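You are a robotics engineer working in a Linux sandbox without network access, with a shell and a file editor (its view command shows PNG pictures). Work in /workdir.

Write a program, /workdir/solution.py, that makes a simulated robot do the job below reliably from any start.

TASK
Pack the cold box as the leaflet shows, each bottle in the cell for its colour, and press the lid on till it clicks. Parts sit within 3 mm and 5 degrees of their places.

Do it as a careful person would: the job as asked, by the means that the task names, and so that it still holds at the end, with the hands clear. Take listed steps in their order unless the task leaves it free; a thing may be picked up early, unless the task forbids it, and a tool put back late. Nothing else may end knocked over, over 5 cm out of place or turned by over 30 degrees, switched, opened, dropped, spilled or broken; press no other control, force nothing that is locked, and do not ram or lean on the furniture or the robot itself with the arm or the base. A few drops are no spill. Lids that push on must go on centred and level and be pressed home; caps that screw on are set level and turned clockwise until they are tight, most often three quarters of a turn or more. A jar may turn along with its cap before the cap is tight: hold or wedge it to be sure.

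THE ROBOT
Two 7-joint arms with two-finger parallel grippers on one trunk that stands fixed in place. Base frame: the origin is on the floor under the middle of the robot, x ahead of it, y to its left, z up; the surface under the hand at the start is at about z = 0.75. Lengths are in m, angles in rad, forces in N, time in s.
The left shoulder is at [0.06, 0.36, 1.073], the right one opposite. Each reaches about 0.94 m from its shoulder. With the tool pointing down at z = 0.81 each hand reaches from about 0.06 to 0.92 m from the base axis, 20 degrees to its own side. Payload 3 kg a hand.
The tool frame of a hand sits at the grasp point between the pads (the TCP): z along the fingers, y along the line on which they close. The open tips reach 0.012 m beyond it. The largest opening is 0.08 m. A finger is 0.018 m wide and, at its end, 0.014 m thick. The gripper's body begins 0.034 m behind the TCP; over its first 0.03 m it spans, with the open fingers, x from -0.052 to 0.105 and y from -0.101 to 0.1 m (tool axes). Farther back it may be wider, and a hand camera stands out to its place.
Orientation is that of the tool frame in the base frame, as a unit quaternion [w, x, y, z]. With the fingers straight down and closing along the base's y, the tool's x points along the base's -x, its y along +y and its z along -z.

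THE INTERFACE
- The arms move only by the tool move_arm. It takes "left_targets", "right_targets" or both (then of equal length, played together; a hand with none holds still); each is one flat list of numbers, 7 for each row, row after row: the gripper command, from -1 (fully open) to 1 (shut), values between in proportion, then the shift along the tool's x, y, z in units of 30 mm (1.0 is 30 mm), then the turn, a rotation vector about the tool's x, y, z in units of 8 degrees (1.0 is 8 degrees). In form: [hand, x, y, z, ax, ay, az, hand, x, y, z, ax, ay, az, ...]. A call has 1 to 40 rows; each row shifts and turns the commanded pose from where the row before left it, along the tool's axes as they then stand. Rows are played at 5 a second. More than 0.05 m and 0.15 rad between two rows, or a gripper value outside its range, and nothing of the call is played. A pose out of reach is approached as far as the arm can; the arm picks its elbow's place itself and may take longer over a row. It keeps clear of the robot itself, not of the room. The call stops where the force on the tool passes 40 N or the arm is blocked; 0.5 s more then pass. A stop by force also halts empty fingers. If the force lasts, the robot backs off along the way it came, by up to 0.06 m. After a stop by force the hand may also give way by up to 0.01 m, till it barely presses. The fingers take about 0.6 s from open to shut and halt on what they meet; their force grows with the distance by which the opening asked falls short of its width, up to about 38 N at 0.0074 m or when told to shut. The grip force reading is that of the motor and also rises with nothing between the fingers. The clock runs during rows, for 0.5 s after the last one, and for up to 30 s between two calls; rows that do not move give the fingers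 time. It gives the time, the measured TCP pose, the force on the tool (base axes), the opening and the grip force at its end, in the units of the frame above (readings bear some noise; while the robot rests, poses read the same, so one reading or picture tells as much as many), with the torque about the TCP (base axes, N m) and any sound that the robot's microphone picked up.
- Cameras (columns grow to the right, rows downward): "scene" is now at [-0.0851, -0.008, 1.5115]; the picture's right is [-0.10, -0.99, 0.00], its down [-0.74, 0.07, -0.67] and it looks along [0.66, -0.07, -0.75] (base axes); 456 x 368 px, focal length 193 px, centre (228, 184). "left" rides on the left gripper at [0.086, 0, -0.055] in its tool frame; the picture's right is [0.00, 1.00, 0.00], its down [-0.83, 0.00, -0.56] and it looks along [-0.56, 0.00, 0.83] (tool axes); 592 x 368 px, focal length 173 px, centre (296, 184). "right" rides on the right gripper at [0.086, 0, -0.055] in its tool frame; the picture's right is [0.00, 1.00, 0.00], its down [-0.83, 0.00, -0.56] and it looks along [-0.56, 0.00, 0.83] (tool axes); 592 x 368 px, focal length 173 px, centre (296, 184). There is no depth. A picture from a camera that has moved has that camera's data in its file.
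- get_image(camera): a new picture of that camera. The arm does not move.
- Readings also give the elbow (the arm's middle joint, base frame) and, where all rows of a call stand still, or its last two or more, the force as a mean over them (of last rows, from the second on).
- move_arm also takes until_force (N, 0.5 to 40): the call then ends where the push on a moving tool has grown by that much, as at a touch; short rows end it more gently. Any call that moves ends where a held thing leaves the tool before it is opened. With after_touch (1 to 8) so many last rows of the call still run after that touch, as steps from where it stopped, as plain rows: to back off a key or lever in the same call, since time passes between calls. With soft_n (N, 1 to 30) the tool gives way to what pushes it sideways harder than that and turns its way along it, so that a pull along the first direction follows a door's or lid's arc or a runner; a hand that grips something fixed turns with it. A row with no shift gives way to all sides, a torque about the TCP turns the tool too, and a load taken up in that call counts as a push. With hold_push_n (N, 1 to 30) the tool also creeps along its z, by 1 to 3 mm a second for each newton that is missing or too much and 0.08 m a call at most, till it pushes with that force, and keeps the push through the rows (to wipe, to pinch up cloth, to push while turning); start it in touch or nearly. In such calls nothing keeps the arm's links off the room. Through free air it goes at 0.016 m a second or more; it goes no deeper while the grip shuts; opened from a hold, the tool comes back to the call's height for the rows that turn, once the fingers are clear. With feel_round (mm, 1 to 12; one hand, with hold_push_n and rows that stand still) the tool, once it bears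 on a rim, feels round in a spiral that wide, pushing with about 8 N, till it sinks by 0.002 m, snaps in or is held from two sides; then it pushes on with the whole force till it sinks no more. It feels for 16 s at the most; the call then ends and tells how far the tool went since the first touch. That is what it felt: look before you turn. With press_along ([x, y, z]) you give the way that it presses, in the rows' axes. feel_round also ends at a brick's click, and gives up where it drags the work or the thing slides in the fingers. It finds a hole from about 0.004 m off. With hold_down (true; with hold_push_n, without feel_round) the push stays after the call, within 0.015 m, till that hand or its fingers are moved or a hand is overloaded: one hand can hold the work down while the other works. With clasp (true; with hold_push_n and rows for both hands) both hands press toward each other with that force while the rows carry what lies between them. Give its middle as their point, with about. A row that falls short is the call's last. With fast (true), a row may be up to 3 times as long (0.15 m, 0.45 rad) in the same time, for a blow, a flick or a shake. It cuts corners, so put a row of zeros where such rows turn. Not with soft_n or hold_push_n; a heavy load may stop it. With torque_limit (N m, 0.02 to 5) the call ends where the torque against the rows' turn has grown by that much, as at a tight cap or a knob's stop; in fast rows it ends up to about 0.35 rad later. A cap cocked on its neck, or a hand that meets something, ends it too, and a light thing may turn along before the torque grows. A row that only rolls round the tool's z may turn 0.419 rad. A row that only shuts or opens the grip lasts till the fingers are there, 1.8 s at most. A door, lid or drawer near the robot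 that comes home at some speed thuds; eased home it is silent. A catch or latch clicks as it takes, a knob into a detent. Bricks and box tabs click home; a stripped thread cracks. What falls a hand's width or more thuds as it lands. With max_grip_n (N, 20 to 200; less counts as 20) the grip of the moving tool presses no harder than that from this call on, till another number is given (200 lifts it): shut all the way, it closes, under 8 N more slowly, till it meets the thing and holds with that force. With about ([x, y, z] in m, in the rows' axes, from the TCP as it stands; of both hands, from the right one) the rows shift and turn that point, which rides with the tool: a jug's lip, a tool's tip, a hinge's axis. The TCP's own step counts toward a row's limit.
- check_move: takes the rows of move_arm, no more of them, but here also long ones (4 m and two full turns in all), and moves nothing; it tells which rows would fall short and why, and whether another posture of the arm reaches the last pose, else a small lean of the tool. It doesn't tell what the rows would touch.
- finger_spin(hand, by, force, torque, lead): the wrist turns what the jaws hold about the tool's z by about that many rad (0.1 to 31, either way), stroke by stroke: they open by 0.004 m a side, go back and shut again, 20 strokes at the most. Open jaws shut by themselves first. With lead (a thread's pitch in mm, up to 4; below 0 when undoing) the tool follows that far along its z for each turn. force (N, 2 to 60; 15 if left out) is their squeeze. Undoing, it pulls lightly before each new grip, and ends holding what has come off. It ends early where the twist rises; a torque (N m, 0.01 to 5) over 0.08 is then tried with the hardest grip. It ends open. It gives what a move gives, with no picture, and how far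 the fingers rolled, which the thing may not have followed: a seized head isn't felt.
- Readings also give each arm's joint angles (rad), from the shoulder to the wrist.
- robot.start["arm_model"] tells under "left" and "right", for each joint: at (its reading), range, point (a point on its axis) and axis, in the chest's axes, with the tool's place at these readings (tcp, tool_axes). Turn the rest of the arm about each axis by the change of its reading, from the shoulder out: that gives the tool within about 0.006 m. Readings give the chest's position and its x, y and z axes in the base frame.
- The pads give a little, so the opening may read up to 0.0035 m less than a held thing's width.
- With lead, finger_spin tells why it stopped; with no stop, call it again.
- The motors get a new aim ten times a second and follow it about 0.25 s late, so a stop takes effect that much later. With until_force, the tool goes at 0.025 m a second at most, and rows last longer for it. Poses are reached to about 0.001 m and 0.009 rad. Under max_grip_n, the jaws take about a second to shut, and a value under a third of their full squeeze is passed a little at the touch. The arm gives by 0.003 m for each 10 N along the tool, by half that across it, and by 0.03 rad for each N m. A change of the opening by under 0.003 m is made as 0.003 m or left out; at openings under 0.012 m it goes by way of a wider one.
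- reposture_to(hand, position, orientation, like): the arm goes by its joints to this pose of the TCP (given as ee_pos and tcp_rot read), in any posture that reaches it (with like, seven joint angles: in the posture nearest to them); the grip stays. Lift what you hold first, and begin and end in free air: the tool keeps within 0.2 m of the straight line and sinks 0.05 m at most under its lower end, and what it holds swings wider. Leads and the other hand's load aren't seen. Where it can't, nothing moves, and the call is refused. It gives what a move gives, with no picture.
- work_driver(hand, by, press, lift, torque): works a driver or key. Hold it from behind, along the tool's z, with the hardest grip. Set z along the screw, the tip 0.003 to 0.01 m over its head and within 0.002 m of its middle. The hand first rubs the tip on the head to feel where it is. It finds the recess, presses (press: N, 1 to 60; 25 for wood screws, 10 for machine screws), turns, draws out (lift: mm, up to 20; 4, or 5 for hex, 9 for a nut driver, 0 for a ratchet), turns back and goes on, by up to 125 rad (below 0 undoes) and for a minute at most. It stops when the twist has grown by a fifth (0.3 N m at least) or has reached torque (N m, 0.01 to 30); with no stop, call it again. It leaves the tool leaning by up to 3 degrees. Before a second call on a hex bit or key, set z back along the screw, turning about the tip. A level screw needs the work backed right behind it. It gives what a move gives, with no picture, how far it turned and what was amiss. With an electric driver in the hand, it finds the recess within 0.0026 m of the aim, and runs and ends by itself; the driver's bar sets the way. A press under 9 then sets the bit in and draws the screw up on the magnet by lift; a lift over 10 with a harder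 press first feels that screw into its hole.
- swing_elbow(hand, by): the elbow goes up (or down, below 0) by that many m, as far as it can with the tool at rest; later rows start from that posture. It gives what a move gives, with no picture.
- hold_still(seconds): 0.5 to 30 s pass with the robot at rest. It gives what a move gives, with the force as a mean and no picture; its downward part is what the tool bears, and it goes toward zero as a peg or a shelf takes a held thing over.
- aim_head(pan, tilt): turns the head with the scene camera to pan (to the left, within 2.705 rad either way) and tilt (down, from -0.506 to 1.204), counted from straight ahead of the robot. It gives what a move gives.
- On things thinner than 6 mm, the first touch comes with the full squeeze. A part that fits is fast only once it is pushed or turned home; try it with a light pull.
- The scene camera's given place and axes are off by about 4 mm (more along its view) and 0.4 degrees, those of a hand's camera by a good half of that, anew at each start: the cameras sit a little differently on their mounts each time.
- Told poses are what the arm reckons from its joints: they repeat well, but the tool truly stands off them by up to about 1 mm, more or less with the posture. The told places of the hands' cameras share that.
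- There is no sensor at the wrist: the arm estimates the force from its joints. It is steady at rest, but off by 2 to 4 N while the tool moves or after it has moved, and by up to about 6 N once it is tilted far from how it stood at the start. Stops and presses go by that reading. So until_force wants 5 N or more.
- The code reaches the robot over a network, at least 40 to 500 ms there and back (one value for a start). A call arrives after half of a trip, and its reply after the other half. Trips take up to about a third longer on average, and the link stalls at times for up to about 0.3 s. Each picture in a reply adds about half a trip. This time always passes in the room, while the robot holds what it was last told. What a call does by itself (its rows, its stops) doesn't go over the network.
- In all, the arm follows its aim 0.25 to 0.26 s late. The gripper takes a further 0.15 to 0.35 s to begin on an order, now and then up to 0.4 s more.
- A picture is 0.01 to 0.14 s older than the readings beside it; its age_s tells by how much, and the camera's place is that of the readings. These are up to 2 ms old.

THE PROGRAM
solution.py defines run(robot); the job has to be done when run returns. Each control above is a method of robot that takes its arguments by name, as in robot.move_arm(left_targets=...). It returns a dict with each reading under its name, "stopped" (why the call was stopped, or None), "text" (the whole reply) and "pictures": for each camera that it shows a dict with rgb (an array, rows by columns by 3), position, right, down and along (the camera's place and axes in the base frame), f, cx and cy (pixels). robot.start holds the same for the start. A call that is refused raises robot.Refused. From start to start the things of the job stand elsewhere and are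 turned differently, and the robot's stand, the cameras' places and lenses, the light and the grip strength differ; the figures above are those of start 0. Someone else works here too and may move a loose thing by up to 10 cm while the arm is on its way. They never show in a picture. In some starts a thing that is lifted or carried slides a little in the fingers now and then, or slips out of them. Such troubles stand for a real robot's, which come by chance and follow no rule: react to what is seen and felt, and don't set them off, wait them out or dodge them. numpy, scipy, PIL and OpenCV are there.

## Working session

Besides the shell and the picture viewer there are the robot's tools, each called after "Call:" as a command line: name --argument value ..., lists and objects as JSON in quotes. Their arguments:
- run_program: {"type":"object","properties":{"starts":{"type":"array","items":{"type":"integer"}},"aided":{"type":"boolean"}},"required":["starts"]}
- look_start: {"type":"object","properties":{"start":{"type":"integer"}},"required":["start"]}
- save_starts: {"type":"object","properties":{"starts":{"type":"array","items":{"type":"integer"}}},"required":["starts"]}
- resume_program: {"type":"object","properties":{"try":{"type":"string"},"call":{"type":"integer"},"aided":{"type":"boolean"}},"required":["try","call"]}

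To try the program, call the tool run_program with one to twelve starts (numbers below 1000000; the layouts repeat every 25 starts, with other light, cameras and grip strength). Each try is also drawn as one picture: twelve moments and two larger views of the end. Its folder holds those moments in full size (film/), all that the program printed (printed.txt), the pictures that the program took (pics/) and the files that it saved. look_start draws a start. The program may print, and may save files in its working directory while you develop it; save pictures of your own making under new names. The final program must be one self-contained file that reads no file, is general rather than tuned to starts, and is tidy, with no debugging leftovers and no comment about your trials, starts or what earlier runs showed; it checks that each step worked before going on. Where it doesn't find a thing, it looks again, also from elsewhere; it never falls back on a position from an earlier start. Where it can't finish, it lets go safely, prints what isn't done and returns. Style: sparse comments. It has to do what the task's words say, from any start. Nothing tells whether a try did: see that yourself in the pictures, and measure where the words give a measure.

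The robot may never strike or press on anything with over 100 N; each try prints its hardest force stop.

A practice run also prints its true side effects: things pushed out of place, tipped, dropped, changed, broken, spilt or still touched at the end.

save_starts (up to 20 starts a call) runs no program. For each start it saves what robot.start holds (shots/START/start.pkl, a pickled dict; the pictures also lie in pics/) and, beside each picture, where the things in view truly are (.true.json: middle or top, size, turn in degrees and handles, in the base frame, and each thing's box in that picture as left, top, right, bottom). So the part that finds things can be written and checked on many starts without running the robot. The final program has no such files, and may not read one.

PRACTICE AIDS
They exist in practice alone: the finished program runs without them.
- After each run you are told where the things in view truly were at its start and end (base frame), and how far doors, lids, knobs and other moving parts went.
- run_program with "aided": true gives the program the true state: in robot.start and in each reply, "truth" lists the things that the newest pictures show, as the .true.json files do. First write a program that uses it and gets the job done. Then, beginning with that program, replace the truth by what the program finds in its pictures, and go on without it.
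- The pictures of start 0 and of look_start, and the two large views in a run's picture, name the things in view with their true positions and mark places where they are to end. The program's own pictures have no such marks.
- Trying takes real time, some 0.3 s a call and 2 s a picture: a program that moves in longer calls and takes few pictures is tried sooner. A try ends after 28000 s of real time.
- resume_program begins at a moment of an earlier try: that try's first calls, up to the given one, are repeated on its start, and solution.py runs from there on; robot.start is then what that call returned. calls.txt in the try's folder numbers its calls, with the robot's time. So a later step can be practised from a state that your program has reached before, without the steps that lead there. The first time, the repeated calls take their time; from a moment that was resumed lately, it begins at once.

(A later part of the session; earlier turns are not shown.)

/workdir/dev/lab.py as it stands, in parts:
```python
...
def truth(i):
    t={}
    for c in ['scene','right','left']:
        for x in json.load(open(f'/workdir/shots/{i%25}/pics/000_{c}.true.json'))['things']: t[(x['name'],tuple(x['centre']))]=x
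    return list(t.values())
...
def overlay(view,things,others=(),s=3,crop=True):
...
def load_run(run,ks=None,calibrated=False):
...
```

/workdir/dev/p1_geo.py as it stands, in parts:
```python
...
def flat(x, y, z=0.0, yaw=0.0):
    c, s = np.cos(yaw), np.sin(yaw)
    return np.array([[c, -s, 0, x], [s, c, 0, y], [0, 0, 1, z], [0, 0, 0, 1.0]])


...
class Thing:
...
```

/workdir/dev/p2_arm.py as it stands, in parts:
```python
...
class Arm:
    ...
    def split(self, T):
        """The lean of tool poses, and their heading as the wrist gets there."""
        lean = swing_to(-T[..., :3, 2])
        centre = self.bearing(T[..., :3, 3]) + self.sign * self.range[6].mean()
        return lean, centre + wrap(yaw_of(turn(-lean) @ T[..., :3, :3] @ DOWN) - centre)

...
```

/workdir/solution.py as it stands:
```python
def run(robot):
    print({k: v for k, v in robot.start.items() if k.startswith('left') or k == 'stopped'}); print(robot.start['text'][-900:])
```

```bash
cd /workdir/dev; cat > t5.py <<'E'
from lab import *
ims=[]
run='009_start12'
for k in (40,):
    v=load_run(run,[k],True)[0]; T=v.truth['things'] if isinstance(v.truth,dict) else v.truth
    bs=[Thing('bottle',flat(*t['centre'][:2],t['foot_top_z'][0]),t['name'].split()[0]) for t in T if 'bottle' in t['name']]
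    ims.append(overlay(v,bs,bs,s=4,crop=False)[250:1150,700:1900])
v=load_run(run,[46],True)[0]; T=v.truth['things'] if isinstance(v.truth,dict) else v.truth
bs=[Thing('bottle',flat(*t['centre'][:2],t['foot_top_z'][0]),t['name'].split()[0]) for t in T if 'bottle' in t['name'] and t['foot_top_z'][0]>.8]
ims.append(overlay(v,bs,bs,s=4,crop=False)[250:1150,950:1420])
cv2.imwrite('/workdir/v/a.png',np.hstack(ims))
E
python t5.py && echo ok
```

```text
ok
```

```bash
cd /workdir/dev; ls -la; wc -l p*.py; cat build.sh; cat p1_geo.py
```

```text
total 188
drwxr-xr-x 2 agent agent  4096 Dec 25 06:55 .
drwxr-xr-x 8 agent agent  4096 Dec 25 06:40 ..
-rw-r--r-- 1 agent agent  2501 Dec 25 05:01 base0.py
-rwxr-xr-x 1 agent agent   359 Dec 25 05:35 build.sh
-rw-r--r-- 1 agent agent  3715 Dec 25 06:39 devhead.py
-rw-r--r-- 1 agent agent  1655 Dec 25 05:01 e1.py
-rw-r--r-- 1 agent agent  2147 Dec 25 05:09 e2.py
-rw-r--r-- 1 agent agent  1887 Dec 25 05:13 e3.py
-rw-r--r-- 1 agent agent  1063 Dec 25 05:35 e4.py
-rw-r--r-- 1 agent agent   522 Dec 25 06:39 e5.py
-rw-r--r-- 1 agent agent  1624 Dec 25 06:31 e6.py
-rw-r--r-- 1 agent agent  3044 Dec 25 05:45 lab.py
-rwxr-xr-x 1 agent agent   173 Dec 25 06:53 lg.sh
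-rw-r--r-- 1 agent agent  1546 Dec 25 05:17 m1.py
-rw-r--r-- 1 agent agent  2665 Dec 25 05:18 m2.py
-rw-r--r-- 1 agent agent  5466 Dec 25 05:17 meas.py
-rw-r--r-- 1 agent agent   736 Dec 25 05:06 mont.py
-rw-r--r-- 1 agent agent   626 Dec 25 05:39 mv.py
-rw-r--r-- 1 agent agent 12522 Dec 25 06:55 p1_geo.py
-rw-r--r-- 1 agent agent  8166 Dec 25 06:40 p2_arm.py
-rw-r--r-- 1 agent agent 14308 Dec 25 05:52 p3_see.py
-rw-r--r-- 1 agent agent  7765 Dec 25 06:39 p4_move.py
-rw-r--r-- 1 agent agent 12102 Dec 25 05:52 p5_find.py
-rw-r--r-- 1 agent agent  8752 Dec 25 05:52 p6_bench.py
-rw-r--r-- 1 agent agent  8034 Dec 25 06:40 p7_hand.py
-rw-r--r-- 1 agent agent   538 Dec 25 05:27 t0.py
-rw-r--r-- 1 agent agent  1246 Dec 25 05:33 t1.py
-rw-r--r-- 1 agent agent  2134 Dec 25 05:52 t2.py
-rw-r--r-- 1 agent agent   346 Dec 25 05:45 t3.py
-rw-r--r-- 1 agent agent   621 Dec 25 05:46 t4.py
-rw-r--r-- 1 agent agent   691 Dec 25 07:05 t5.py
-rw-r--r-- 1 agent agent   568 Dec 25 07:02 t6.py
-rw-r--r-- 1 agent agent  1233 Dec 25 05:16 util.py
  328 p1_geo.py
  164 p2_arm.py
  271 p3_see.py
  160 p4_move.py
  222 p5_find.py
  182 p6_bench.py
  157 p7_hand.py
 1484 total
#!/bin/bash
# build.sh [extra files]: development build; build.sh final: tidy build
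cd /workdir/dev
if [ "$1" = final ]; then cat p[0-9]_*.py | grep -v '#DEV$' | sed -e :a -e '/^\n*$/{$d;N;ba' -e '}' > ../solution.py; else cat p[0-9]_*.py devhead.py "$@" > ../solution.py; fi
python -m py_compile ../solution.py && rm -rf ../__pycache__; wc -l ../solution.py
"""Packs the cold box as its leaflet shows and presses the lid on.

Every part is a small 3-D model that is fitted to the pictures. The box frame has its origin under
the middle of the box, x toward the logger's end and y away from the parts' holders.
"""
import itertools
import re

import cv2
import numpy as np
from scipy.spatial.transform import Rotation

UP = np.array([0.0, 0.0, 1.0])
DOWN = np.diag([-1.0, 1.0, -1.0])


class Trouble(Exception):
    """A step didn't work."""


# ---------------------------------------------------------------- geometry

def turn(vector):
    return Rotation.from_rotvec(vector).as_matrix()


def turn_of(matrix):
    return Rotation.from_matrix(matrix).as_rotvec()


def pose(position=(0, 0, 0), axes=None):
    T = np.eye(4)
    T[:3, 3] = position
    if axes is not None:
        T[:3, :3] = axes
    return T


def flat(x, y, z=0.0, yaw=0.0):
    c, s = np.cos(yaw), np.sin(yaw)
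    return np.array([[c, -s, 0, x], [s, c, 0, y], [0, 0, 1, z], [0, 0, 0, 1.0]])


def twist(six):
    return pose(six[:3], turn(six[3:]))


def untwist(T):
    return np.r_[T[:3, 3], turn_of(T[:3, :3])]


def inv(T):
    return pose(-T[:3, 3] @ T[:3, :3], T[:3, :3].T)


def carry(T, points):
    return np.asarray(points, float) @ T[:3, :3].T + T[:3, 3]


def shifted(T, by):
    return pose(T[:3, 3] + by, T[:3, :3])


def raised(T, by):
    return shifted(T, by * UP)


def unit(v):
    return v / (np.linalg.norm(v, axis=-1, keepdims=True) + 1e-12)


def wrap(angle):
    return (angle + np.pi) % (2 * np.pi) - np.pi


def yaw_of(T):
    return np.arctan2(T[..., 1, 0], T[..., 0, 0])


def tilt_of(T):
    return np.arccos(np.clip(T[2, 2], -1, 1))


def swing_to(axis):
    """The shortest turn that takes the upward direction to this axis, as a rotation vector."""
    normal = np.cross(UP, axis)
    return unit(normal) * np.arctan2(np.linalg.norm(normal, axis=-1, keepdims=True), axis[..., 2:])


def tool_axes(heading, pitch=0.0):
    """Fingers down, the camera looking toward heading; pitch swings the fingertips that way."""
    return turn([0, 0, heading]) @ turn([0, -pitch, 0]) @ DOWN


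# ---------------------------------------------------------------- shapes

SIDES = 12


def block(x0, x1, y0, y1, z0, z1):
    """A convex solid is a set of planes, (normal, -offset) in each row."""
    (x0, x1), (y0, y1) = sorted((x0, x1)), sorted((y0, y1))
    planes = [(1, 0, 0, -x1), (-1, 0, 0, x0), (0, 1, 0, -y1), (0, -1, 0, y0), (0, 0, 1, -z1), (0, 0, -1, z0)]
    return np.array(planes + planes[:1] * (SIDES - 4), float)


def cone(r0, z0, r1, z1):
    a = np.arange(SIDES) * 2 * np.pi / SIDES
    slope = (r1 - r0) / (z1 - z0)
    side = np.c_[np.cos(a), np.sin(a), np.full(SIDES, -slope), np.full(SIDES, slope * z0 - r0)]
    return np.vstack([side / np.hypot(1, slope), [(0, 0, 1, -z1), (0, 0, -1, z0)]])


def outline(hx, hy, z):
    c = [(-hx, -hy, z), (hx, -hy, z), (hx, hy, z), (-hx, hy, z)]
    return [(c[i], c[(i + 1) % 4]) for i in range(4)]


def posts(hx, hy, z0, z1):
    return [((x, y, z0), (x, y, z1)) for x in (-hx, hx) for y in (-hy, hy)]


def ring(x, y, z, r, start=0.0, end=2 * np.pi, n=24):
    a = np.linspace(start, end, n + 1)
    p = np.c_[x + 1.004 * r * np.cos(a), y + 1.004 * r * np.sin(a), np.full(n + 1, z)]
    return list(zip(p[:-1], p[1:]))


def skin(x0, x1, y0, y1, z0, z1, step):
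    """Points all over the faces of a block."""
    axes = [np.linspace(a, b, int(np.ceil(abs(b - a) / step)) + 1) for a, b in ((x0, x1), (y0, y1), (z0, z1))]
    grid = np.stack(np.meshgrid(*axes, indexing='ij'), -1)
    inner = np.zeros(grid.shape[:3], bool)
    inner[1:-1, 1:-1, 1:-1] = True
    return grid[~inner]


class Shape:
    """Edges to be found in pictures, solids that hide and obstruct, and points on the surface."""

    def __init__(self, lines, solids, hull, shrink=0.0004):
        self.lines = np.array(lines, float).reshape(-1, 2, 3)
        self.solids = np.array(solids)
        self.hull = np.array(hull, float)
        self.shrink = shrink
        self.height = self.hull[:, 2].max()
        self.middle = (self.hull.min(0) + self.hull.max(0)) / 2
        self.radius = np.linalg.norm(self.hull - self.middle, axis=1).max()

    def edges(self, eye):
        return self.lines


class Round(Shape):
    """A body of revolution, given as (radius, height) pairs from the foot up."""

    def __init__(self, profile, creases):
        self.sections = [(*a, *b) for a, b in zip(profile, profile[1:]) if b[1] > a[1]]
        self.profile, self.creases = profile, creases
        a = np.arange(12) * np.pi / 6
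        hull = [(r * np.cos(t), r * np.sin(t), z) for r0, z0, r1, z1 in self.sections for t in a
                for r, z in np.linspace((r0, z0), (r1, z1), int((z1 - z0) / 0.015) + 2)]
        super().__init__([], [cone(*s) for s in self.sections], hull, shrink=0.0012)

    def edges(self, eye):
        away, toward = np.hypot(*eye[:2]) + 1e-9, np.arctan2(eye[1], eye[0])
        lines = []
        for r0, z0, r1, z1 in self.sections:
            k = (r0 + (r1 - r0) * (eye[2] - z0) / (z1 - z0)) / away
            if abs(k) < 1 and z1 - z0 > 0.005:
                for a in (toward + np.arccos(k), toward - np.arccos(k)):
                    lines.append([(r * np.cos(a), r * np.sin(a), z) for r, z in ((r0, z0), (r1, z1))])
        for r, z in self.creases:
            lines += ring(0, 0, z, r, n=24 if r > 0.01 else 12)
        return np.array(lines, float)


FLOOR, RIB, SHOULDER, RIM = 0.016, 0.060, 0.074, 0.084
TABLE, BOARD_THICK = 0.75, 0.009
HOLE = (0.086, -0.0268)
SLOT_X = 0.0247
CELL_X, CELL_Y = 0.051, 0.026
POCKET_X = 0.107
LID_BODY, LID_TOP = 0.050, 0.071


def box_shape():
    lines = outline(0.134, 0.0665, SHOULDER) + outline(0.126, 0.0585, RIM) + outline(0.118, 0.0505, RIM)
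    lines += posts(0.134, 0.0665, 0.015, SHOULDER) + ring(*HOLE, RIB, 0.0066, n=12)
    solids = [block(-0.134, 0.134, -0.0665, 0.0665, 0, FLOOR)]
    for s in (1, -1):
        lines.append(((s * 0.0962, -0.0505, RIB), (s * 0.0962, 0.0505, RIB)))
        for t in (0.002, -0.002):
            lines += [((s * 0.076, t, RIB), (s * 0.076, np.sign(t) * 0.0505, RIB)),
                      ((s * 0.076, t, RIB), (s * 0.0837, t, RIB)), ((s * 0.076, t, RIB), (s * 0.076, t, FLOOR))]
        solids += [block(s * 0.118, s * 0.134, -0.0665, 0.0665, 0, SHOULDER),
                   block(s * 0.118, s * 0.126, -0.0585, 0.0585, 0, RIM),
                   block(-0.134, 0.134, s * 0.0505, s * 0.0665, 0, SHOULDER),
                   block(-0.126, 0.126, s * 0.0505, s * 0.0585, 0, RIM),
                   block(s * 0.076, s * 0.0962, -0.0505, 0.0505, 0, RIB)]
    return Shape(lines, solids, skin(-0.134, 0.134, -0.0665, 0.0665, 0, RIM, 0.02))


def card_shape(half, slots):
    t, h = 0.0015, 0.056
    ends = [-half] + [x + d for x in slots for d in (-0.0048, 0.0048)] + [half]
    lines = posts(half, t, 0.003, h) + [((x, -t, z), (x, t, z)) for x in (-half, half) for z in (0, h)]
    for y in (-t, t):
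        lines += [((a, y, h), (b, y, h)) for a, b in zip(ends[::2], ends[1::2])]
        lines += [((x + d, y, 0.030), (x + d, y, 0.052)) for x in slots for d in (-0.0018, 0.0018)]
        lines += [((s * 0.006, y, 0), (s * half, y, 0)) for s in (-1, 1)]
    return Shape(lines, [block(-half, half, -t, t, 0, h)], skin(-half, half, -t, t, 0, h, 0.015), 0.0002)


class Rounded(Shape):
    """A shape with a bar on it whose edges are rounded, so that only its silhouette is sharp."""

    def __init__(self, half, foot, rounding, lines=(), solids=(), hull=()):
        x, y, z = half
        span = (-x, x, -y, y, foot, foot + 2 * z)
        super().__init__(lines, [block(*span), *solids], [*skin(*span, 0.02), *hull], 0.0004)
        self.solids[0, :, 3] += 0.65 * rounding
        self.core, self.centre, self.rounding = np.array(half) - rounding, (0, 0, foot + z), rounding

    def edges(self, eye):
        lines, eye = list(self.lines), eye - self.centre
        for along in range(3):
            i, j = (along + 1) % 3, (along + 2) % 3
            for signs in itertools.product((1, -1), repeat=2):
                corner = self.core[[i, j]] * signs
                d = eye[[i, j]] - corner
                spread = np.arccos(min(1, self.rounding / np.linalg.norm(d)))
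                for a in np.arctan2(d[1], d[0]) + np.array([spread, -spread]):
                    normal = np.array([np.cos(a), np.sin(a)])
                    if (normal * signs >= 0).all():
                        line = np.zeros((2, 3))
                        line[:, [i, j]] = corner + self.rounding * normal
                        line[:, along] = -self.core[along], self.core[along]
                        lines.append(line + self.centre)
        return np.array(lines).reshape(-1, 2, 3)


def lid_shape():
    x, y = 0.1342, 0.0666
    span = (-x, x, -y, y, 0, LID_BODY)
    lines = outline(x, y, 0) + outline(x, y, LID_BODY) + posts(x, y, 0, LID_BODY)
    return Rounded((0.045, 0.013, 0.013), LID_BODY - 0.0042, 0.003, lines, [block(*span)], skin(*span, 0.025))


SLANT = pose((0, 0, 0.138), turn([np.radians(55), 0, 0]))


def leaflet_shape():
    x, y = 0.21, 0.162
    sheet, foot = block(-x, x, -y, y, -0.02, 0) @ inv(SLANT), block(-x, x, 0.0, 0.1, 0, 0.12)
    return Shape(carry(SLANT, outline(x, y, 0)), [sheet, foot], carry(SLANT, skin(-x, x, -y, y, -0.02, 0, 0.1)))


# Holders on the packing board: the part that stands in it, and its place in the box frame.
HOLDERS = [('long divider', -0.030, -0.124, 0), ('short divider', -0.095, -0.180, 0),
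           ('short divider', 0.035, -0.180, 0), ('ice pack', 0.235, -0.147, np.pi / 2),
           ('ice pack', 0.315, -0.147, np.pi / 2), ('logger', 0.145, -0.137, 0)]
HOLDER_SIZE = {'long divider': (0.062, 0.012, 0.015), 'short divider': (0.040, 0.012, 0.015),
               'ice pack': (0.040, 0.020, 0.015), 'logger': (0.016, 0.016, 0.025)}
BOARD_SPAN = (-0.39, 0.39, -0.21, 0.086)


def board_shape():
    solids = [block(*BOARD_SPAN, -0.02, 0), block(-0.9, 0.7, -0.25, 0.6, -0.1, -BOARD_THICK),
              block(-0.145, 0.145, -0.035, 0.035, -0.01, 0.012), block(-0.05, 0.05, -0.078, 0.078, -0.01, 0.012)]
    for name, x, y, yaw in HOLDERS:
        hx, hy, h = HOLDER_SIZE[name]
        solids.append(block(-hx, hx, -hy, hy, -0.01, h) @ inv(flat(x, y, 0, yaw)))
    return Shape([], solids, skin(-0.9, 0.7, -0.25, 0.6, -0.1, 0.025, 1.0))


def backdrop_shape():
    """The goods behind the board, of which the robot keeps clear."""
    span = (-0.45, 0.13, 0.135, 0.5, -0.01, 0.75)
    return Shape([], [block(*span)], skin(*span, 1.0))


SHAPES = {
    'box': box_shape(), 'board': board_shape(), 'backdrop': backdrop_shape(), 'leaflet': leaflet_shape(),
    'lid': lid_shape(), 'long divider': card_shape(0.0827, (-SLOT_X, SLOT_X)),
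    'short divider': card_shape(0.0493, ()), 'ice pack': Rounded((0.049, 0.010, 0.043), 0, 0.004),
    'logger': Round([(0.0056, 0), (0.0056, 0.061), (0.0073, 0.064), (0.0073, 0.088)], [(0.0073, 0.0876)]),
    'bottle': Round([(0.0185, 0), (0.0211, 0.003), (0.0211, 0.060), (0.0147, 0.073), (0.0147, 0.092)],
                    [(0.0185, 0), (0.0211, 0.060), (0.0147, 0.073), (0.0147, 0.0917)]),
}


class Thing:
    def __init__(self, kind, at, colour=None):
        self.kind, self.at, self.colour = kind, at, colour
        self.shape = SHAPES[kind]
        self.name = f'{colour} {kind}' if kind == 'bottle' else kind
        self.packed = False

    def solids(self):
        return self.shape.solids @ inv(self.at)

    def middle(self):
        return carry(self.at, self.shape.middle)


def gap(points, things, radii=0.0):
    """How far the points stay from the things; below zero where they enter them."""
    least = 0.05
    for thing in things:
        near = np.linalg.norm(points - thing.middle(), axis=1) - radii < thing.shape.radius + least
        if near.any():
            planes = thing.solids()
            depth = (planes[..., :3] @ points[near].T + planes[..., 3:]).max(1)
            least = min(least, (depth - (radii[near] if np.ndim(radii) else radii)).min())
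    return least


def hidden(eye, points, solids, grown):
    """Which points a solid, grown by so much, hides from the eye."""
    start = solids[..., :3] @ eye + solids[..., 3] - grown
    rate = solids[..., :3] @ (points - eye).T
    rate[np.abs(rate) < 1e-12] = 1e-12
    t = -start[..., None] / rate
    enter, leave = np.where(rate < 0, t, 0).max(1), np.where(rate > 0, t, 1).min(1)
    return (np.maximum(enter, 0) < np.minimum(leave, 1)).any(0)
```

View /workdir/v/a.png

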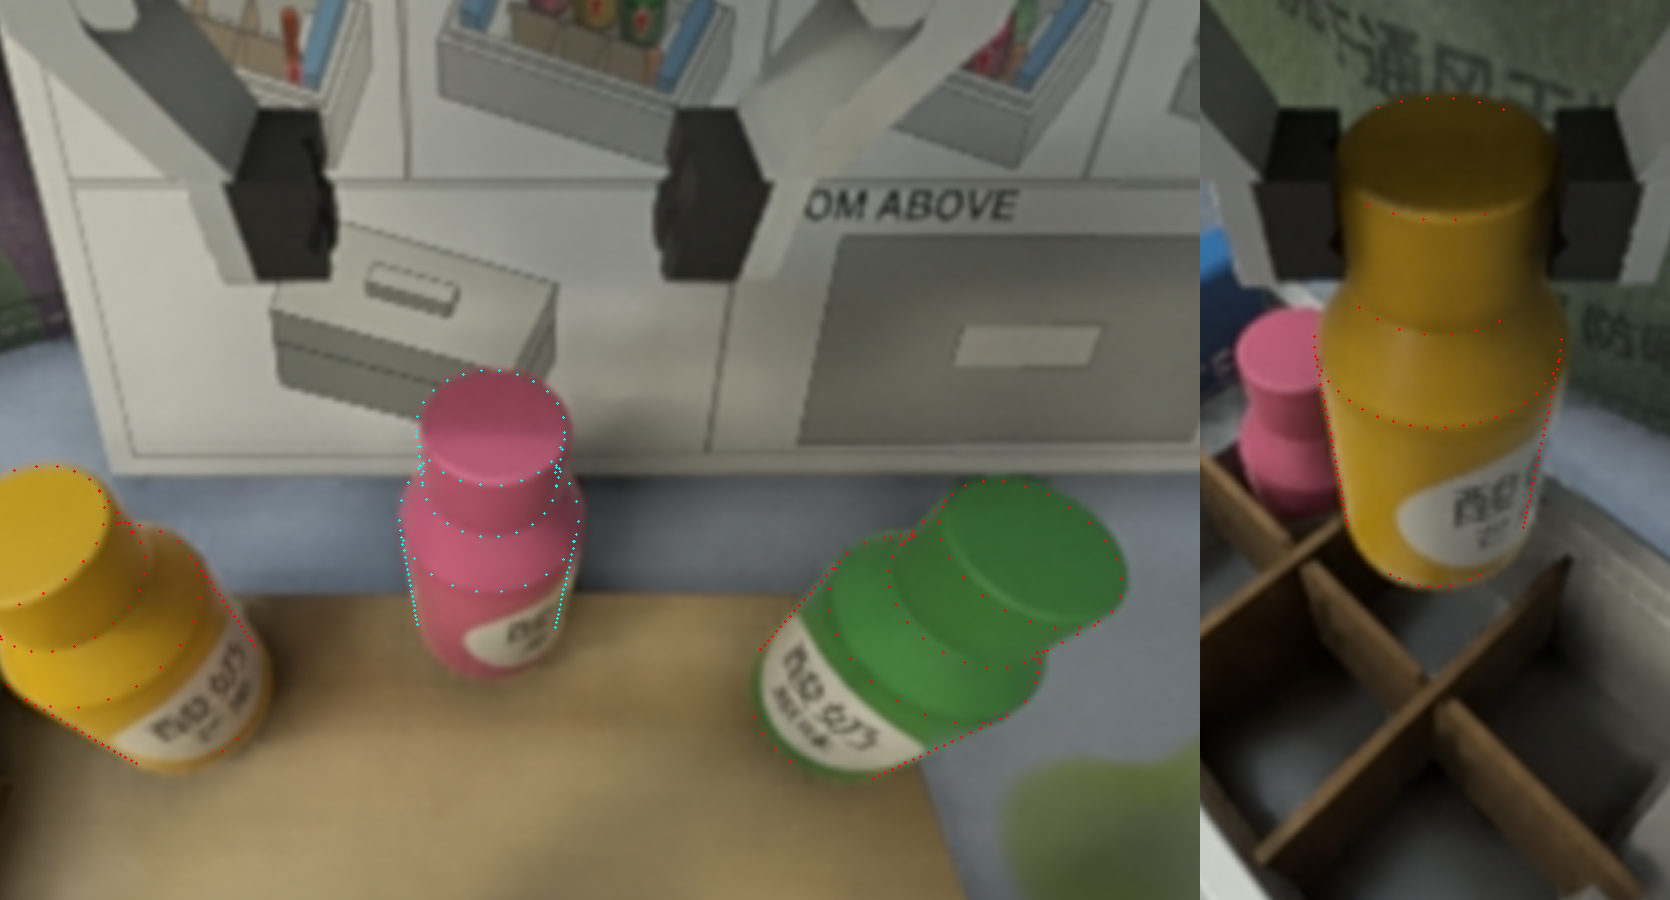

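```bash
cd /workdir/dev; cat p2_arm.py p3_see.py
```

```text
# ---------------------------------------------------------------- arms

EYE = pose((0.086, 0, -0.055), np.array([[0, 1, 0], [-0.8268, 0, -0.5624], [-0.5624, 0, 0.8268]]).T)
WIDE = 0.08
ROW_UNITS = np.repeat([0.03, np.radians(8)], 3)
PALM = np.vstack([skin(-0.021, 0.021, -0.101, 0.101, -0.050, -0.0345, 0.011),
                  skin(-0.032, 0.032, -0.104, 0.104, -0.125, -0.058, 0.023),
                  skin(0.068, 0.105, -0.018, 0.018, -0.075, -0.036, 0.013),
                  skin(0.03, 0.07, -0.008, 0.008, -0.095, -0.062, 0.02)])
FINGER = np.array([(x, y, z) for z, w, y0, y1 in ((0.012, 0.009, 0.002, 0.014), (0.003, 0.009, 0, 0.015),
                                                  (-0.007, 0.0095, 0.002, 0.016), (-0.017, 0.0105, 0.008, 0.022),
                                                  (-0.027, 0.0105, 0.012, 0.027))
                   for x in (-w, 0, w) for y in (y0, (y0 + y1) / 2, y1)])


def hand_points(opening):
    finger = FINGER + (0, opening / 2, 0)
    return np.vstack([PALM, finger, finger * (1, -1, 1)])


def finger_solids(opening):
    w = opening / 2
    return np.array([block(-0.0105, 0.0105, s * (w + y0), s * (w + y1), z0, z1) for s in (1, -1)
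                     for y0, y1, z0, z1 in ((0, 0.015, -0.012, 0.012), (0.005, 0.027, -0.04, -0.008))])


class Arm:
    def __init__(self, robot, side):
        self.robot, self.side = robot, side
        self.sign = 1 if side == 'left' else -1
        start = robot.start
        model = start['arm_model'][side]
        chest = pose(start['chest position'], np.array(start['chest axes'], float).T)
        self.zero, self.range = np.array(model['at']), np.array(model['range'])
        self.points = carry(chest, model['point'])
        self.axes = unit(np.array(model['axis']) @ chest[:3, :3].T)
        self.tool = chest @ pose(model['tcp'], np.array(model['tool_axes']).T)
        self.shoulder = self.points[0]
        self.camera = Camera(side)
        self.read(start)
        self.aim, self.samples = self.at, 1
        self.width = WIDE
        self.load = None
        self.hold = None
        self.parked = False

    def read(self, reply):
        w, x, y, z = reply[self.side + '_tcp_rot']
        self.at = pose(reply[self.side + '_ee_pos'], Rotation.from_quat([x, y, z, w]).as_matrix())
        self.joints = np.array(reply[self.side + '_joint angles'])
        self.force = np.array(reply[self.side + '_ft_force'])
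        self.opening = reply[self.side + '_opening']
        self.reply = reply

    def chain(self, q):
        """Tool axes and place, joint points and joint axes for rows of joint angles."""
        R, p = np.tile(np.eye(3), (len(q), 1, 1)), np.zeros((len(q), 3))
        points, axes = [], []
        for i in range(7):
            points.append(R @ self.points[i] + p)
            axes.append(R @ self.axes[i])
            R = R @ turn((q[:, i:i + 1] - self.zero[i]) * self.axes[i])
            p = points[-1] - R @ self.points[i]
        return R @ self.tool[:3, :3], R @ self.tool[:3, 3] + p, np.stack(points, 1), np.stack(axes, 1)

    def bearing(self, position):
        d = np.asarray(position) - self.shoulder
        return np.arctan2(d[..., 1], d[..., 0])

    def split(self, T):
        """The lean of tool poses, and their heading as the wrist gets there."""
        lean = swing_to(-T[..., :3, 2])
        centre = self.bearing(T[..., :3, 3]) + self.sign * self.range[6].mean()
        return lean, centre + wrap(yaw_of(turn(-lean) @ T[..., :3, :3] @ DOWN) - centre)

    def solve(self, poses):
        """Joint angles for tool poses with the elbow up, and how awkward each is (inf: out of reach)."""
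        poses = np.array(poses)
        bearing = self.bearing(poses[:, :3, 3])
        q = np.tile([0, 0.5, 0, 1.7, 0, 0.95, 0.0], (len(poses), 1))
        q[:, 0] = -self.sign * bearing
        q[:, 6] = self.sign * (self.split(poses)[1] - bearing)
        free = [0, 1, 3, 4, 5, 6]
        for _ in range(16):
            R, p, points, axes = self.chain(q)
            miss = np.c_[poses[:, :3, 3] - p, 0.3 * turn_of(poses[:, :3, :3] @ R.transpose(0, 2, 1))]
            J = np.concatenate([np.cross(axes, p[:, None] - points), 0.3 * axes], 2)[:, free]
            step = np.linalg.solve(J @ J.transpose(0, 2, 1) + 1e-4 * np.eye(6), J @ miss[..., None])[..., 0]
            q[:, free] += step / np.maximum(1, np.abs(step).max(1, keepdims=True) / 0.4)
            q[:, 3] = np.maximum(q[:, 3], 0.6)
        room = np.minimum(q - self.range[:, 0], self.range[:, 1] - q).min(1)
        cost = (4 * np.maximum(0, 1.1 - q[:, 3]) ** 2 + 6 * np.maximum(0, 0.5 - q[:, 5]) ** 2
                + 3 * np.maximum(0, 0.5 - room) ** 2 + 0.15 * q[:, 4] ** 2 + 0.03 * q[:, 6] ** 2)
        cost[(np.linalg.norm(miss, axis=1) > 0.0005) | (room < 0.12) | (q[:, 5] < 0.15)] = np.inf
        return q, cost

    def links(self, q):
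        """Balls that cover the forearm and the wrist, for rows of joint angles: middles and radii."""
        _, tip, points, axes = self.chain(q)
        elbow, wrist, flange = points[:, 3], points[:, 5], points[:, 6]
        balls = [(elbow + t * (wrist - elbow), 0.065) for t in (0, 0.25, 0.5, 0.75)]
        balls += [(wrist + t * axes[:, 5], 0.055) for t in (-0.06, 0, 0.06)]
        balls += [(flange + t * unit(flange - tip), 0.05) for t in (0.035, 0.08, 0.13)]
        return np.vstack([b[0] for b in balls]), np.repeat([b[1] for b in balls], len(q))

    def between(self, A, B, step=0.04, angle=0.13):
        """Poses from A (left out) to B, turning the way round that the wrist allows."""
        (lean0, heading0), (lean1, heading1) = self.split(A), self.split(B)
        swept = np.linalg.norm(lean1 - lean0) + abs(heading1 - heading0)
        n = int(max(1, np.ceil(np.linalg.norm(B[:3, 3] - A[:3, 3]) / step), np.ceil(swept / angle)))
        return [pose(A[:3, 3] + t * (B[:3, 3] - A[:3, 3]),
                     turn(lean0 + t * (lean1 - lean0)) @ tool_axes(heading0 + t * (heading1 - heading0)))
                for t in np.arange(1, n + 1) / n]

    def play(self, poses, **options):
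        """Leads the tool through the poses. Returns why it was stopped, or None."""
        grip = float(np.clip(1 - 2 * self.width / WIDE, -1, 1))
        for first in range(0, len(poses), 40):
            way = [self.aim, *poses[first:first + 40]]
            steps = [untwist(inv(A) @ B) / ROW_UNITS for A, B in zip(way, way[1:])]
            rows = [float(v) for step in steps for v in (grip, *step)]
            self.read(self.robot.move_arm(**{self.side + '_targets': rows}, **options))
            stopped = self.reply['stopped']
            self.track(way, stopped or '', free=not options)
            if stopped:
                return stopped
        return None

    def track(self, way, stopped, free):
        """Keeps account of the commanded pose, about which the measured one scatters."""
        row = re.search(r"row (\d+).*on the row's line", stopped)
        off = untwist(inv(way[-1]) @ self.at)
        if row:
            A, B = way[int(row[1]) - 1:][:2]
            line = B[:3, 3] - A[:3, 3]
            share = np.clip(line @ (self.at[:3, 3] - A[:3, 3]) / (line @ line + 1e-12), 0, 1)
            self.aim, self.samples = A @ twist(share * untwist(inv(A) @ B)), 2
        elif stopped or np.linalg.norm(off[:3]) > 0.006:
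            self.aim, self.samples = self.at, 1
        elif not free or np.allclose(way[0], way[-1]):
            self.aim = way[-1]
        else:
            dev_off(self, way[-1], off)  #DEV
            self.samples = min(self.samples + 1, 6)
            self.aim = way[-1] @ twist(off / self.samples)

    def move(self, *goals, step=0.04, **options):
        poses = [self.aim]
        for goal in goals:
            poses += poses[1:][-1:] + self.between(poses[-1], goal, step)
        return self.play(poses[1:], **options)

    def short_of(self, T):
        off = inv(T) @ self.at
        return np.linalg.norm(off[:3, 3]) > 0.006 or np.linalg.norm(turn_of(off[:3, :3])) > 0.04

    def jaws(self, width):
        self.width = width
        self.play([self.aim] * 3)

    def rest(self):
        self.read(self.robot.hold_still(seconds=0.5))


# ---------------------------------------------------------------- pictures

class Camera:
    """What has been learnt of a camera: how it sits on its mount, and its colour cast."""

    def __init__(self, name):
        self.name = name
        self.mount = np.eye(4)
        self.gains = np.ones(3, np.float32)
        self.known = False


MOUNT_SPREAD = [0.002, 0.002, 0.0045, 0.004, 0.004, 0.004]


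def ramp(value, low, high):
    return np.clip((value - low) / (high - low), 0, 1)


# Middle and half-width of the hue, and the least saturation.
HUES = {'pink': (338, 17, 0.36), 'green': (122, 26, 0.36), 'yellow': (45, 10, 0.70), 'blue': (208, 16, 0.50),
        'orange': (17, 10, 0.68), 'wood': (35, 13, 0.28)}
FLAVOURS = ('pink', 'green', 'yellow')


class View:
    def __init__(self, picture, camera, opening=None):
        axes = np.array([picture['right'], picture['down'], picture['along']], float).T
        self.told = pose(picture['position'], Rotation.from_matrix(axes).as_matrix())
        self.camera, self.opening = camera, opening
        self.f, self.centre = picture['f'], np.array([picture['cx'], picture['cy']])
        self.rgb = cv2.GaussianBlur(np.asarray(picture['rgb'])[..., :3].astype(np.float32), (0, 0), 0.5)
        self.size = np.array(self.rgb.shape[1::-1])
        self.tool = None if opening is None else self.told @ inv(EYE)
        self.usable = np.ones(self.rgb.shape[:2], np.float32)
        if opening is not None:
            self.usable[int(self.centre[1] + 0.76 * self.f):] = 0
            for side in (1, -1):
                for part in (FINGER[:, 2] > -0.01, FINGER[:, 2] < 0):
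                    points = np.vstack([FINGER[part], FINGER[part] - (0, 0, 0.008)]) + (0, opening / 2, 0)
                    pixels = self.pixels(carry(inv(EYE), points * (1, side, 1)))
                    cv2.fillConvexPoly(self.usable, cv2.convexHull(pixels.round().astype(np.int32)), 0)
            self.usable = cv2.erode(self.usable, np.ones((13, 13)))
        self.usable[:3] = self.usable[-3:] = self.usable[:, :3] = self.usable[:, -3:] = 0

    @property
    def eye(self):
        return self.told @ self.camera.mount

    def pixels(self, local):
        ahead = local[..., 2:] > 0.02
        return np.where(ahead, self.centre + self.f * local[..., :2] / np.maximum(local[..., 2:], 0.02), -99.0)

    def project(self, points):
        return self.pixels(carry(inv(self.eye), points))

    @staticmethod
    def sample(image, pixels, method=cv2.INTER_LINEAR):
        spots = (pixels.reshape(-1, 2) - 0.5).astype(np.float32)
        count = len(spots)
        spots = np.vstack([spots, np.zeros((-count % 512 + 512, 2), np.float32)]).reshape(-1, 512, 2)
        values = cv2.remap(image, spots, None, method).reshape(-1, *image.shape[2:])
        return values[:count].reshape(pixels.shape[:-1] + image.shape[2:])

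    def colours(self, pale=1.0):
        """For each colour a picture that runs from 0 to 1 where that colour shows."""
        hue, saturation, value = cv2.split(cv2.cvtColor(self.rgb * self.camera.gains / 255, cv2.COLOR_RGB2HSV))
        lit = ramp(value, 0.05, 0.12) * self.usable
        maps = {name: lit * ramp(saturation / pale, least - 0.08, least + 0.04)
                * ramp(np.abs((hue - middle + 180) % 360 - 180), width + 3, width - 3)
                for name, (middle, width, least) in HUES.items()}
        maps['wood'] *= 1 - maps['yellow']
        maps['white'] = self.usable * ramp(saturation, 0.3, 0.2) * ramp(value, 0.25, 0.4)
        return maps

    def slopes(self, pixels, normals, reach):
        """How fast the picture changes along each normal, in half pixels to just beyond reach; and the peaks."""
        steps = np.arange(-reach - 1.5, reach + 1.51, 0.5)
        across = pixels[:, None] + steps[:, None] * normals[:, None]
        along = normals[:, None, ::-1] * (1, -1)
        profile = sum(self.sample(self.rgb, across + k * along, cv2.INTER_CUBIC) for k in (-1.3, 0, 1.3)) / 3
        slope = np.linalg.norm(profile[:, 2:] - profile[:, :-2], axis=2)
        return slope, (slope[:, 1:-1] >= slope[:, :-2]) & (slope[:, 1:-1] > slope[:, 2:])

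    def find_edges(self, pixels, normals, reach):
        """The offset along each normal to the likeliest edge within reach, and that edge's strength."""
        slope, peak = self.slopes(pixels, normals, reach)
        steps = np.arange(-reach - 0.5, reach + 0.51, 0.5)
        merit = peak * np.sqrt(slope[:, 1:-1]) * np.exp(-0.5 * (steps / (0.7 * reach)) ** 2)
        row, best = np.arange(len(pixels)), merit.argmax(1)
        a, b, c = slope[row, best], slope[row, best + 1], slope[row, best + 2]
        return steps[best] + 0.25 * (a - c) / np.minimum(a - 2 * b + c, -1e-6), b * (merit.max(1) > 0)


def visible_edges(view, eye, shape, at, others):
    """Points on the shape's edges that the view shows, with their pixels and normals."""
    local = inv(eye) @ at
    seen_from = inv(local)[:3, 3]
    lines = shape.edges(seen_from)
    span = np.linalg.norm(lines[:, 1] - lines[:, 0], axis=1)
    spacing = max(0.002, 3 * np.linalg.norm(seen_from - shape.middle) / view.f)
    counts = np.maximum(1, span / spacing).astype(int)
    lines = np.repeat(lines, counts, axis=0)
    share = np.concatenate([(np.arange(n) + 0.5) / n for n in counts] + [np.zeros(0)])[:, None]
    points = lines[:, 0] + share * (lines[:, 1] - lines[:, 0])
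    pixels = view.pixels(carry(local, points))
    along = view.pixels(carry(local, points + 1e-4 * unit(lines[:, 1] - lines[:, 0]))) - pixels
    keep = (view.sample(view.usable, pixels) > 0.99) & (np.linalg.norm(along, axis=1) > 1e-3)
    keep[keep] = ~hidden(seen_from, points[keep], shape.solids, -shape.shrink)
    for other in others:
        if keep.any():
            grown = -0.001 if other.kind in ('board', 'leaflet') else 0.0012
            keep[keep] = ~hidden(eye[:3, 3], carry(at, points[keep]), other.solids(), grown)
    return points[keep], pixels[keep], unit(along[keep])[:, ::-1] * (1, -1)


def worth(strength):
    return 0.6 * ramp(strength, 2.5, 7) + 0.4 * ramp(strength, 7, 25)


def best_shift(edges, effects):
    """A search over the unknowns, counted in their spreads, for the values that put most points on edges.

    Each row of edges marks the edges along one point's normal; effects tell how the unknowns move it.
    """
    random = np.random.default_rng(0)
    _, sizes, ways = np.linalg.svd(effects / np.sqrt(len(effects)), full_matrices=False)
    ways, sizes = ways[sizes > 0.15], sizes[sizes > 0.15]
    moves = (2 * ways @ effects.T).astype(np.float32)
    rows, last = np.arange(len(edges)) * edges.shape[1], edges.shape[1] - 1
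    trials = random.normal(size=(3000, len(ways))) * random.uniform(0.3, 1.3, (3000, 1))
    for blur, kept in ((1.5, 40), (1.2, 24), (1.0, 12), (0.8, 6), (0.7, 3), (0.6, 1)):
        table = np.zeros_like(edges)
        for k in range(-int(5 * blur), int(5 * blur) + 1):
            np.maximum(table, np.roll(edges, k, 1) * np.exp(-0.5 * (k / 2 / blur) ** 2), out=table)
        table[:, [0, -1]] = 0
        spots = np.clip(trials.astype(np.float32) @ moves + last / 2 + 0.5, 0, last).astype(int)
        scores = table.ravel()[rows + spots].sum(1) - 0.7 * (trials ** 2).sum(1)
        best = trials[np.argsort(-scores)[:kept]]
        steps = random.normal(size=(1200 // kept, *best.shape)) * np.minimum(0.5, 0.5 * blur / sizes)
        trials = np.vstack([best, *(best + steps)])
    return best[0] @ ways


class Fit:
    """Fits a shape's pose to the edges in some views, from a guess and its spread (in the shape's axes).

    Given the pose as each view alone shows it (apart), it also fits the mount of the views' camera.
    """

    def __init__(self, shape, guess, spread, views, others=(), jitter=0.0003, apart=None):
        self.shape, self.guess, self.views, self.apart = shape, guess, views, apart
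        self.others = [o for o in others if o.kind != 'backdrop']
        sigma = [*spread, *(MOUNT_SPREAD if apart else [0] * 6)]
        for view in views:
            known = view.camera.known or apart
            sigma += [jitter] * 3 + [2 * jitter] * 3 if known else MOUNT_SPREAD
        sigma = np.array(sigma) + 1e-7
        self.x = np.zeros(len(sigma))
        if apart:
            self.x[12:] = np.concatenate([untwist(inv(v.told) @ guess @ inv(T) @ v.eye) for v, T in zip(views, apart)])
        else:
            self.search(sigma)
        for reach in (2.5, 2, 1.5, 1.5):
            H, g, hits = np.diag(sigma ** -2), -self.x / sigma ** 2, [np.zeros((2, 0))]
            for view, pixels, normals, J in self.samples():
                offset, strength = view.find_edges(pixels, normals, reach)
                weight = ramp(strength, 2, 14) / (1 + (offset / (0.3 * reach)) ** 2) / 0.6 ** 2
                H += J.T @ (J * weight[:, None])
                g += J.T @ (weight * offset)
                hits.append(np.array([ramp(strength, 2.5, 6), worth(strength)]) * ramp(np.abs(offset), 1.0, 0.6))
            self.x += np.linalg.solve(H, g)
        self.at, self.moved, self.mount = self.placed(), self.x[:6], twist(self.x[6:12])
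        self.doubt = np.sqrt(np.diag(np.linalg.inv(H)))[:6]
        hits = np.hstack(hits)
        self.count = hits.shape[1]
        self.match = hits[0].sum() / (self.count + 5)
        self.merit = hits[1].sum() - 0.3 * self.count - 0.5 * np.sum((self.moved / sigma[:6]) ** 2)

    def placed(self):
        centre = pose(self.shape.middle)
        return self.guess @ centre @ twist(self.x[:6]) @ inv(centre)

    def samples(self):
        """For each view: edge pixels, their normals, and how the unknowns move them along these."""
        at = self.placed()
        for k, view in enumerate(self.views):
            own = slice(12 + 6 * k, 18 + 6 * k)
            eye = (view.told if self.apart else view.eye) @ twist(self.x[6:12] + self.x[own])
            points, pixels, normals = visible_edges(view, eye, self.shape, at, self.others)
            if len(points) > 3:
                local = inv(eye) @ at
                seen = carry(local, points)
                a = np.c_[normals, -(normals * seen[:, :2]).sum(1) / seen[:, 2]] * view.f / seen[:, 2:]
                J = np.zeros((len(points), len(self.x)))
                J[:, :3] = a @ (inv(eye) @ self.guess)[:3, :3]
                J[:, 3:6] = np.cross(points - self.shape.middle, a @ local[:3, :3])
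                J[:, 6:12] = J[:, own] = -np.c_[a, np.cross(seen, a)]
                yield view, pixels, normals, J

    def search(self, sigma):
        samples = list(self.samples())
        if samples:
            effects = np.vstack([J for *_, J in samples]) * sigma
            reach = int(np.clip(3 * np.percentile(np.linalg.norm(effects, axis=1), 80), 4, 30))
            slopes = [view.slopes(pixels, normals, reach) for view, pixels, normals, _ in samples]
            edges = np.vstack([peak * worth(slope[:, 1:-1]) for slope, peak in slopes])
            thin = len(edges) // 300 + 1
            self.x += sigma * best_shift(edges[::thin], effects[::thin])


def best_fit(shape, guesses, spread, views, others=(), **options):
    return max((Fit(shape, guess, spread, views, others, **options) for guess in guesses), key=lambda f: f.merit)


class Plane:
    """A level grid of cells, for finding things by their look from above."""

    def __init__(self, frame, x0, x1, y0, y1, cell):
        self.frame, self.cell = frame, cell
        self.x, self.y = np.meshgrid(np.arange(x0, x1, cell), np.arange(y0, y1, cell))

    def points(self, z):
        return carry(self.frame, np.stack([self.x, self.y, np.full_like(self.x, z)], -1))

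    def match(self, layer, spots, yaw):
        """For each cell, the layer's mean over the spots when they are turned by yaw and put there."""
        cells = np.round(np.asarray(spots)[:, :2] @ turn([0, 0, yaw])[:2, :2].T / self.cell).astype(int)
        half = np.abs(cells).max(0)
        kernel = np.zeros(2 * half[::-1] + 1, np.float32)
        np.add.at(kernel, (cells[:, 1] + half[1], cells[:, 0] + half[0]), 1 / len(cells))
        return cv2.filter2D(layer.astype(np.float32), -1, kernel, borderType=cv2.BORDER_CONSTANT)

    def peaks(self, scores, yaws, z, count, apart):
        """The best poses in a stack of scores, one layer for each yaw."""
        scores, found = np.array(scores), []
        for _ in range(count):
            k, i, j = np.unravel_index(scores.argmax(), scores.shape)
            found.append((scores[k, i, j], self.frame @ flat(self.x[i, j], self.y[i, j], z, yaws[k])))
            near = np.hypot(self.x - self.x[i, j], self.y - self.y[i, j]) < apart
            for m in np.flatnonzero(np.abs(wrap(np.array(yaws) - yaws[k])) < 0.15):
                scores[m][near] = -9
        return found


def patch(x0, x1, y0, y1, step=0.01):
    return np.array(list(itertools.product(np.arange(x0, x1 + 1e-6, step), np.arange(y0, y1 + 1e-6, step))))


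def find_board(views, table):
    """Likely places of the box, from the colours of the packing board and of what stands on it."""
    plane = Plane(np.eye(4), -0.2, 1.5, -1.2, 1.4, 0.008)
    maps = [view.colours() for view in views]

    def layer(colour, z):
        pixels = [view.project(plane.points(table + BOARD_THICK + z)) for view in views]
        shows = sum(View.sample(m[colour], p) for m, p in zip(maps, pixels))
        return shows / (sum(View.sample(v.usable, p) for v, p in zip(views, pixels)) + 0.5)

    x0, x1, y0, y1 = BOARD_SPAN
    packs = [(x, y + d) for name, x, y, _ in HOLDERS if name == 'ice pack' for d in np.linspace(-0.04, 0.04, 9)]
    beyond = np.vstack([patch(x0, x1, y0 - 0.035, y0 - 0.015), patch(x1 + 0.015, x1 + 0.06, y0, y1)])
    wood, blue, white = layer('wood', 0), layer('blue', 0.075) + layer('blue', 0.045), layer('white', 0.075)
    terms = [(wood, patch(x0 + 0.1, x1 - 0.01, y0 + 0.01, -0.08), 1.0), (wood, beyond, -1.0), (blue, packs, 0.5),
             (blue, np.array(packs) + (0, 0.11), -0.25), (layer('orange', 0.075), [HOLDERS[-1][1:3]], 0.2),
             (white - layer('wood', 0.075), patch(-0.125, 0.125, -0.06, 0.06), 0.7)]
    yaws = np.radians(np.arange(-180, 1, 2.5))
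    scores = [sum(w * plane.match(image, spots, yaw) for image, spots, w in terms) for yaw in yaws]
    return plane.peaks(scores, yaws, table + BOARD_THICK, 3, 0.03)
```

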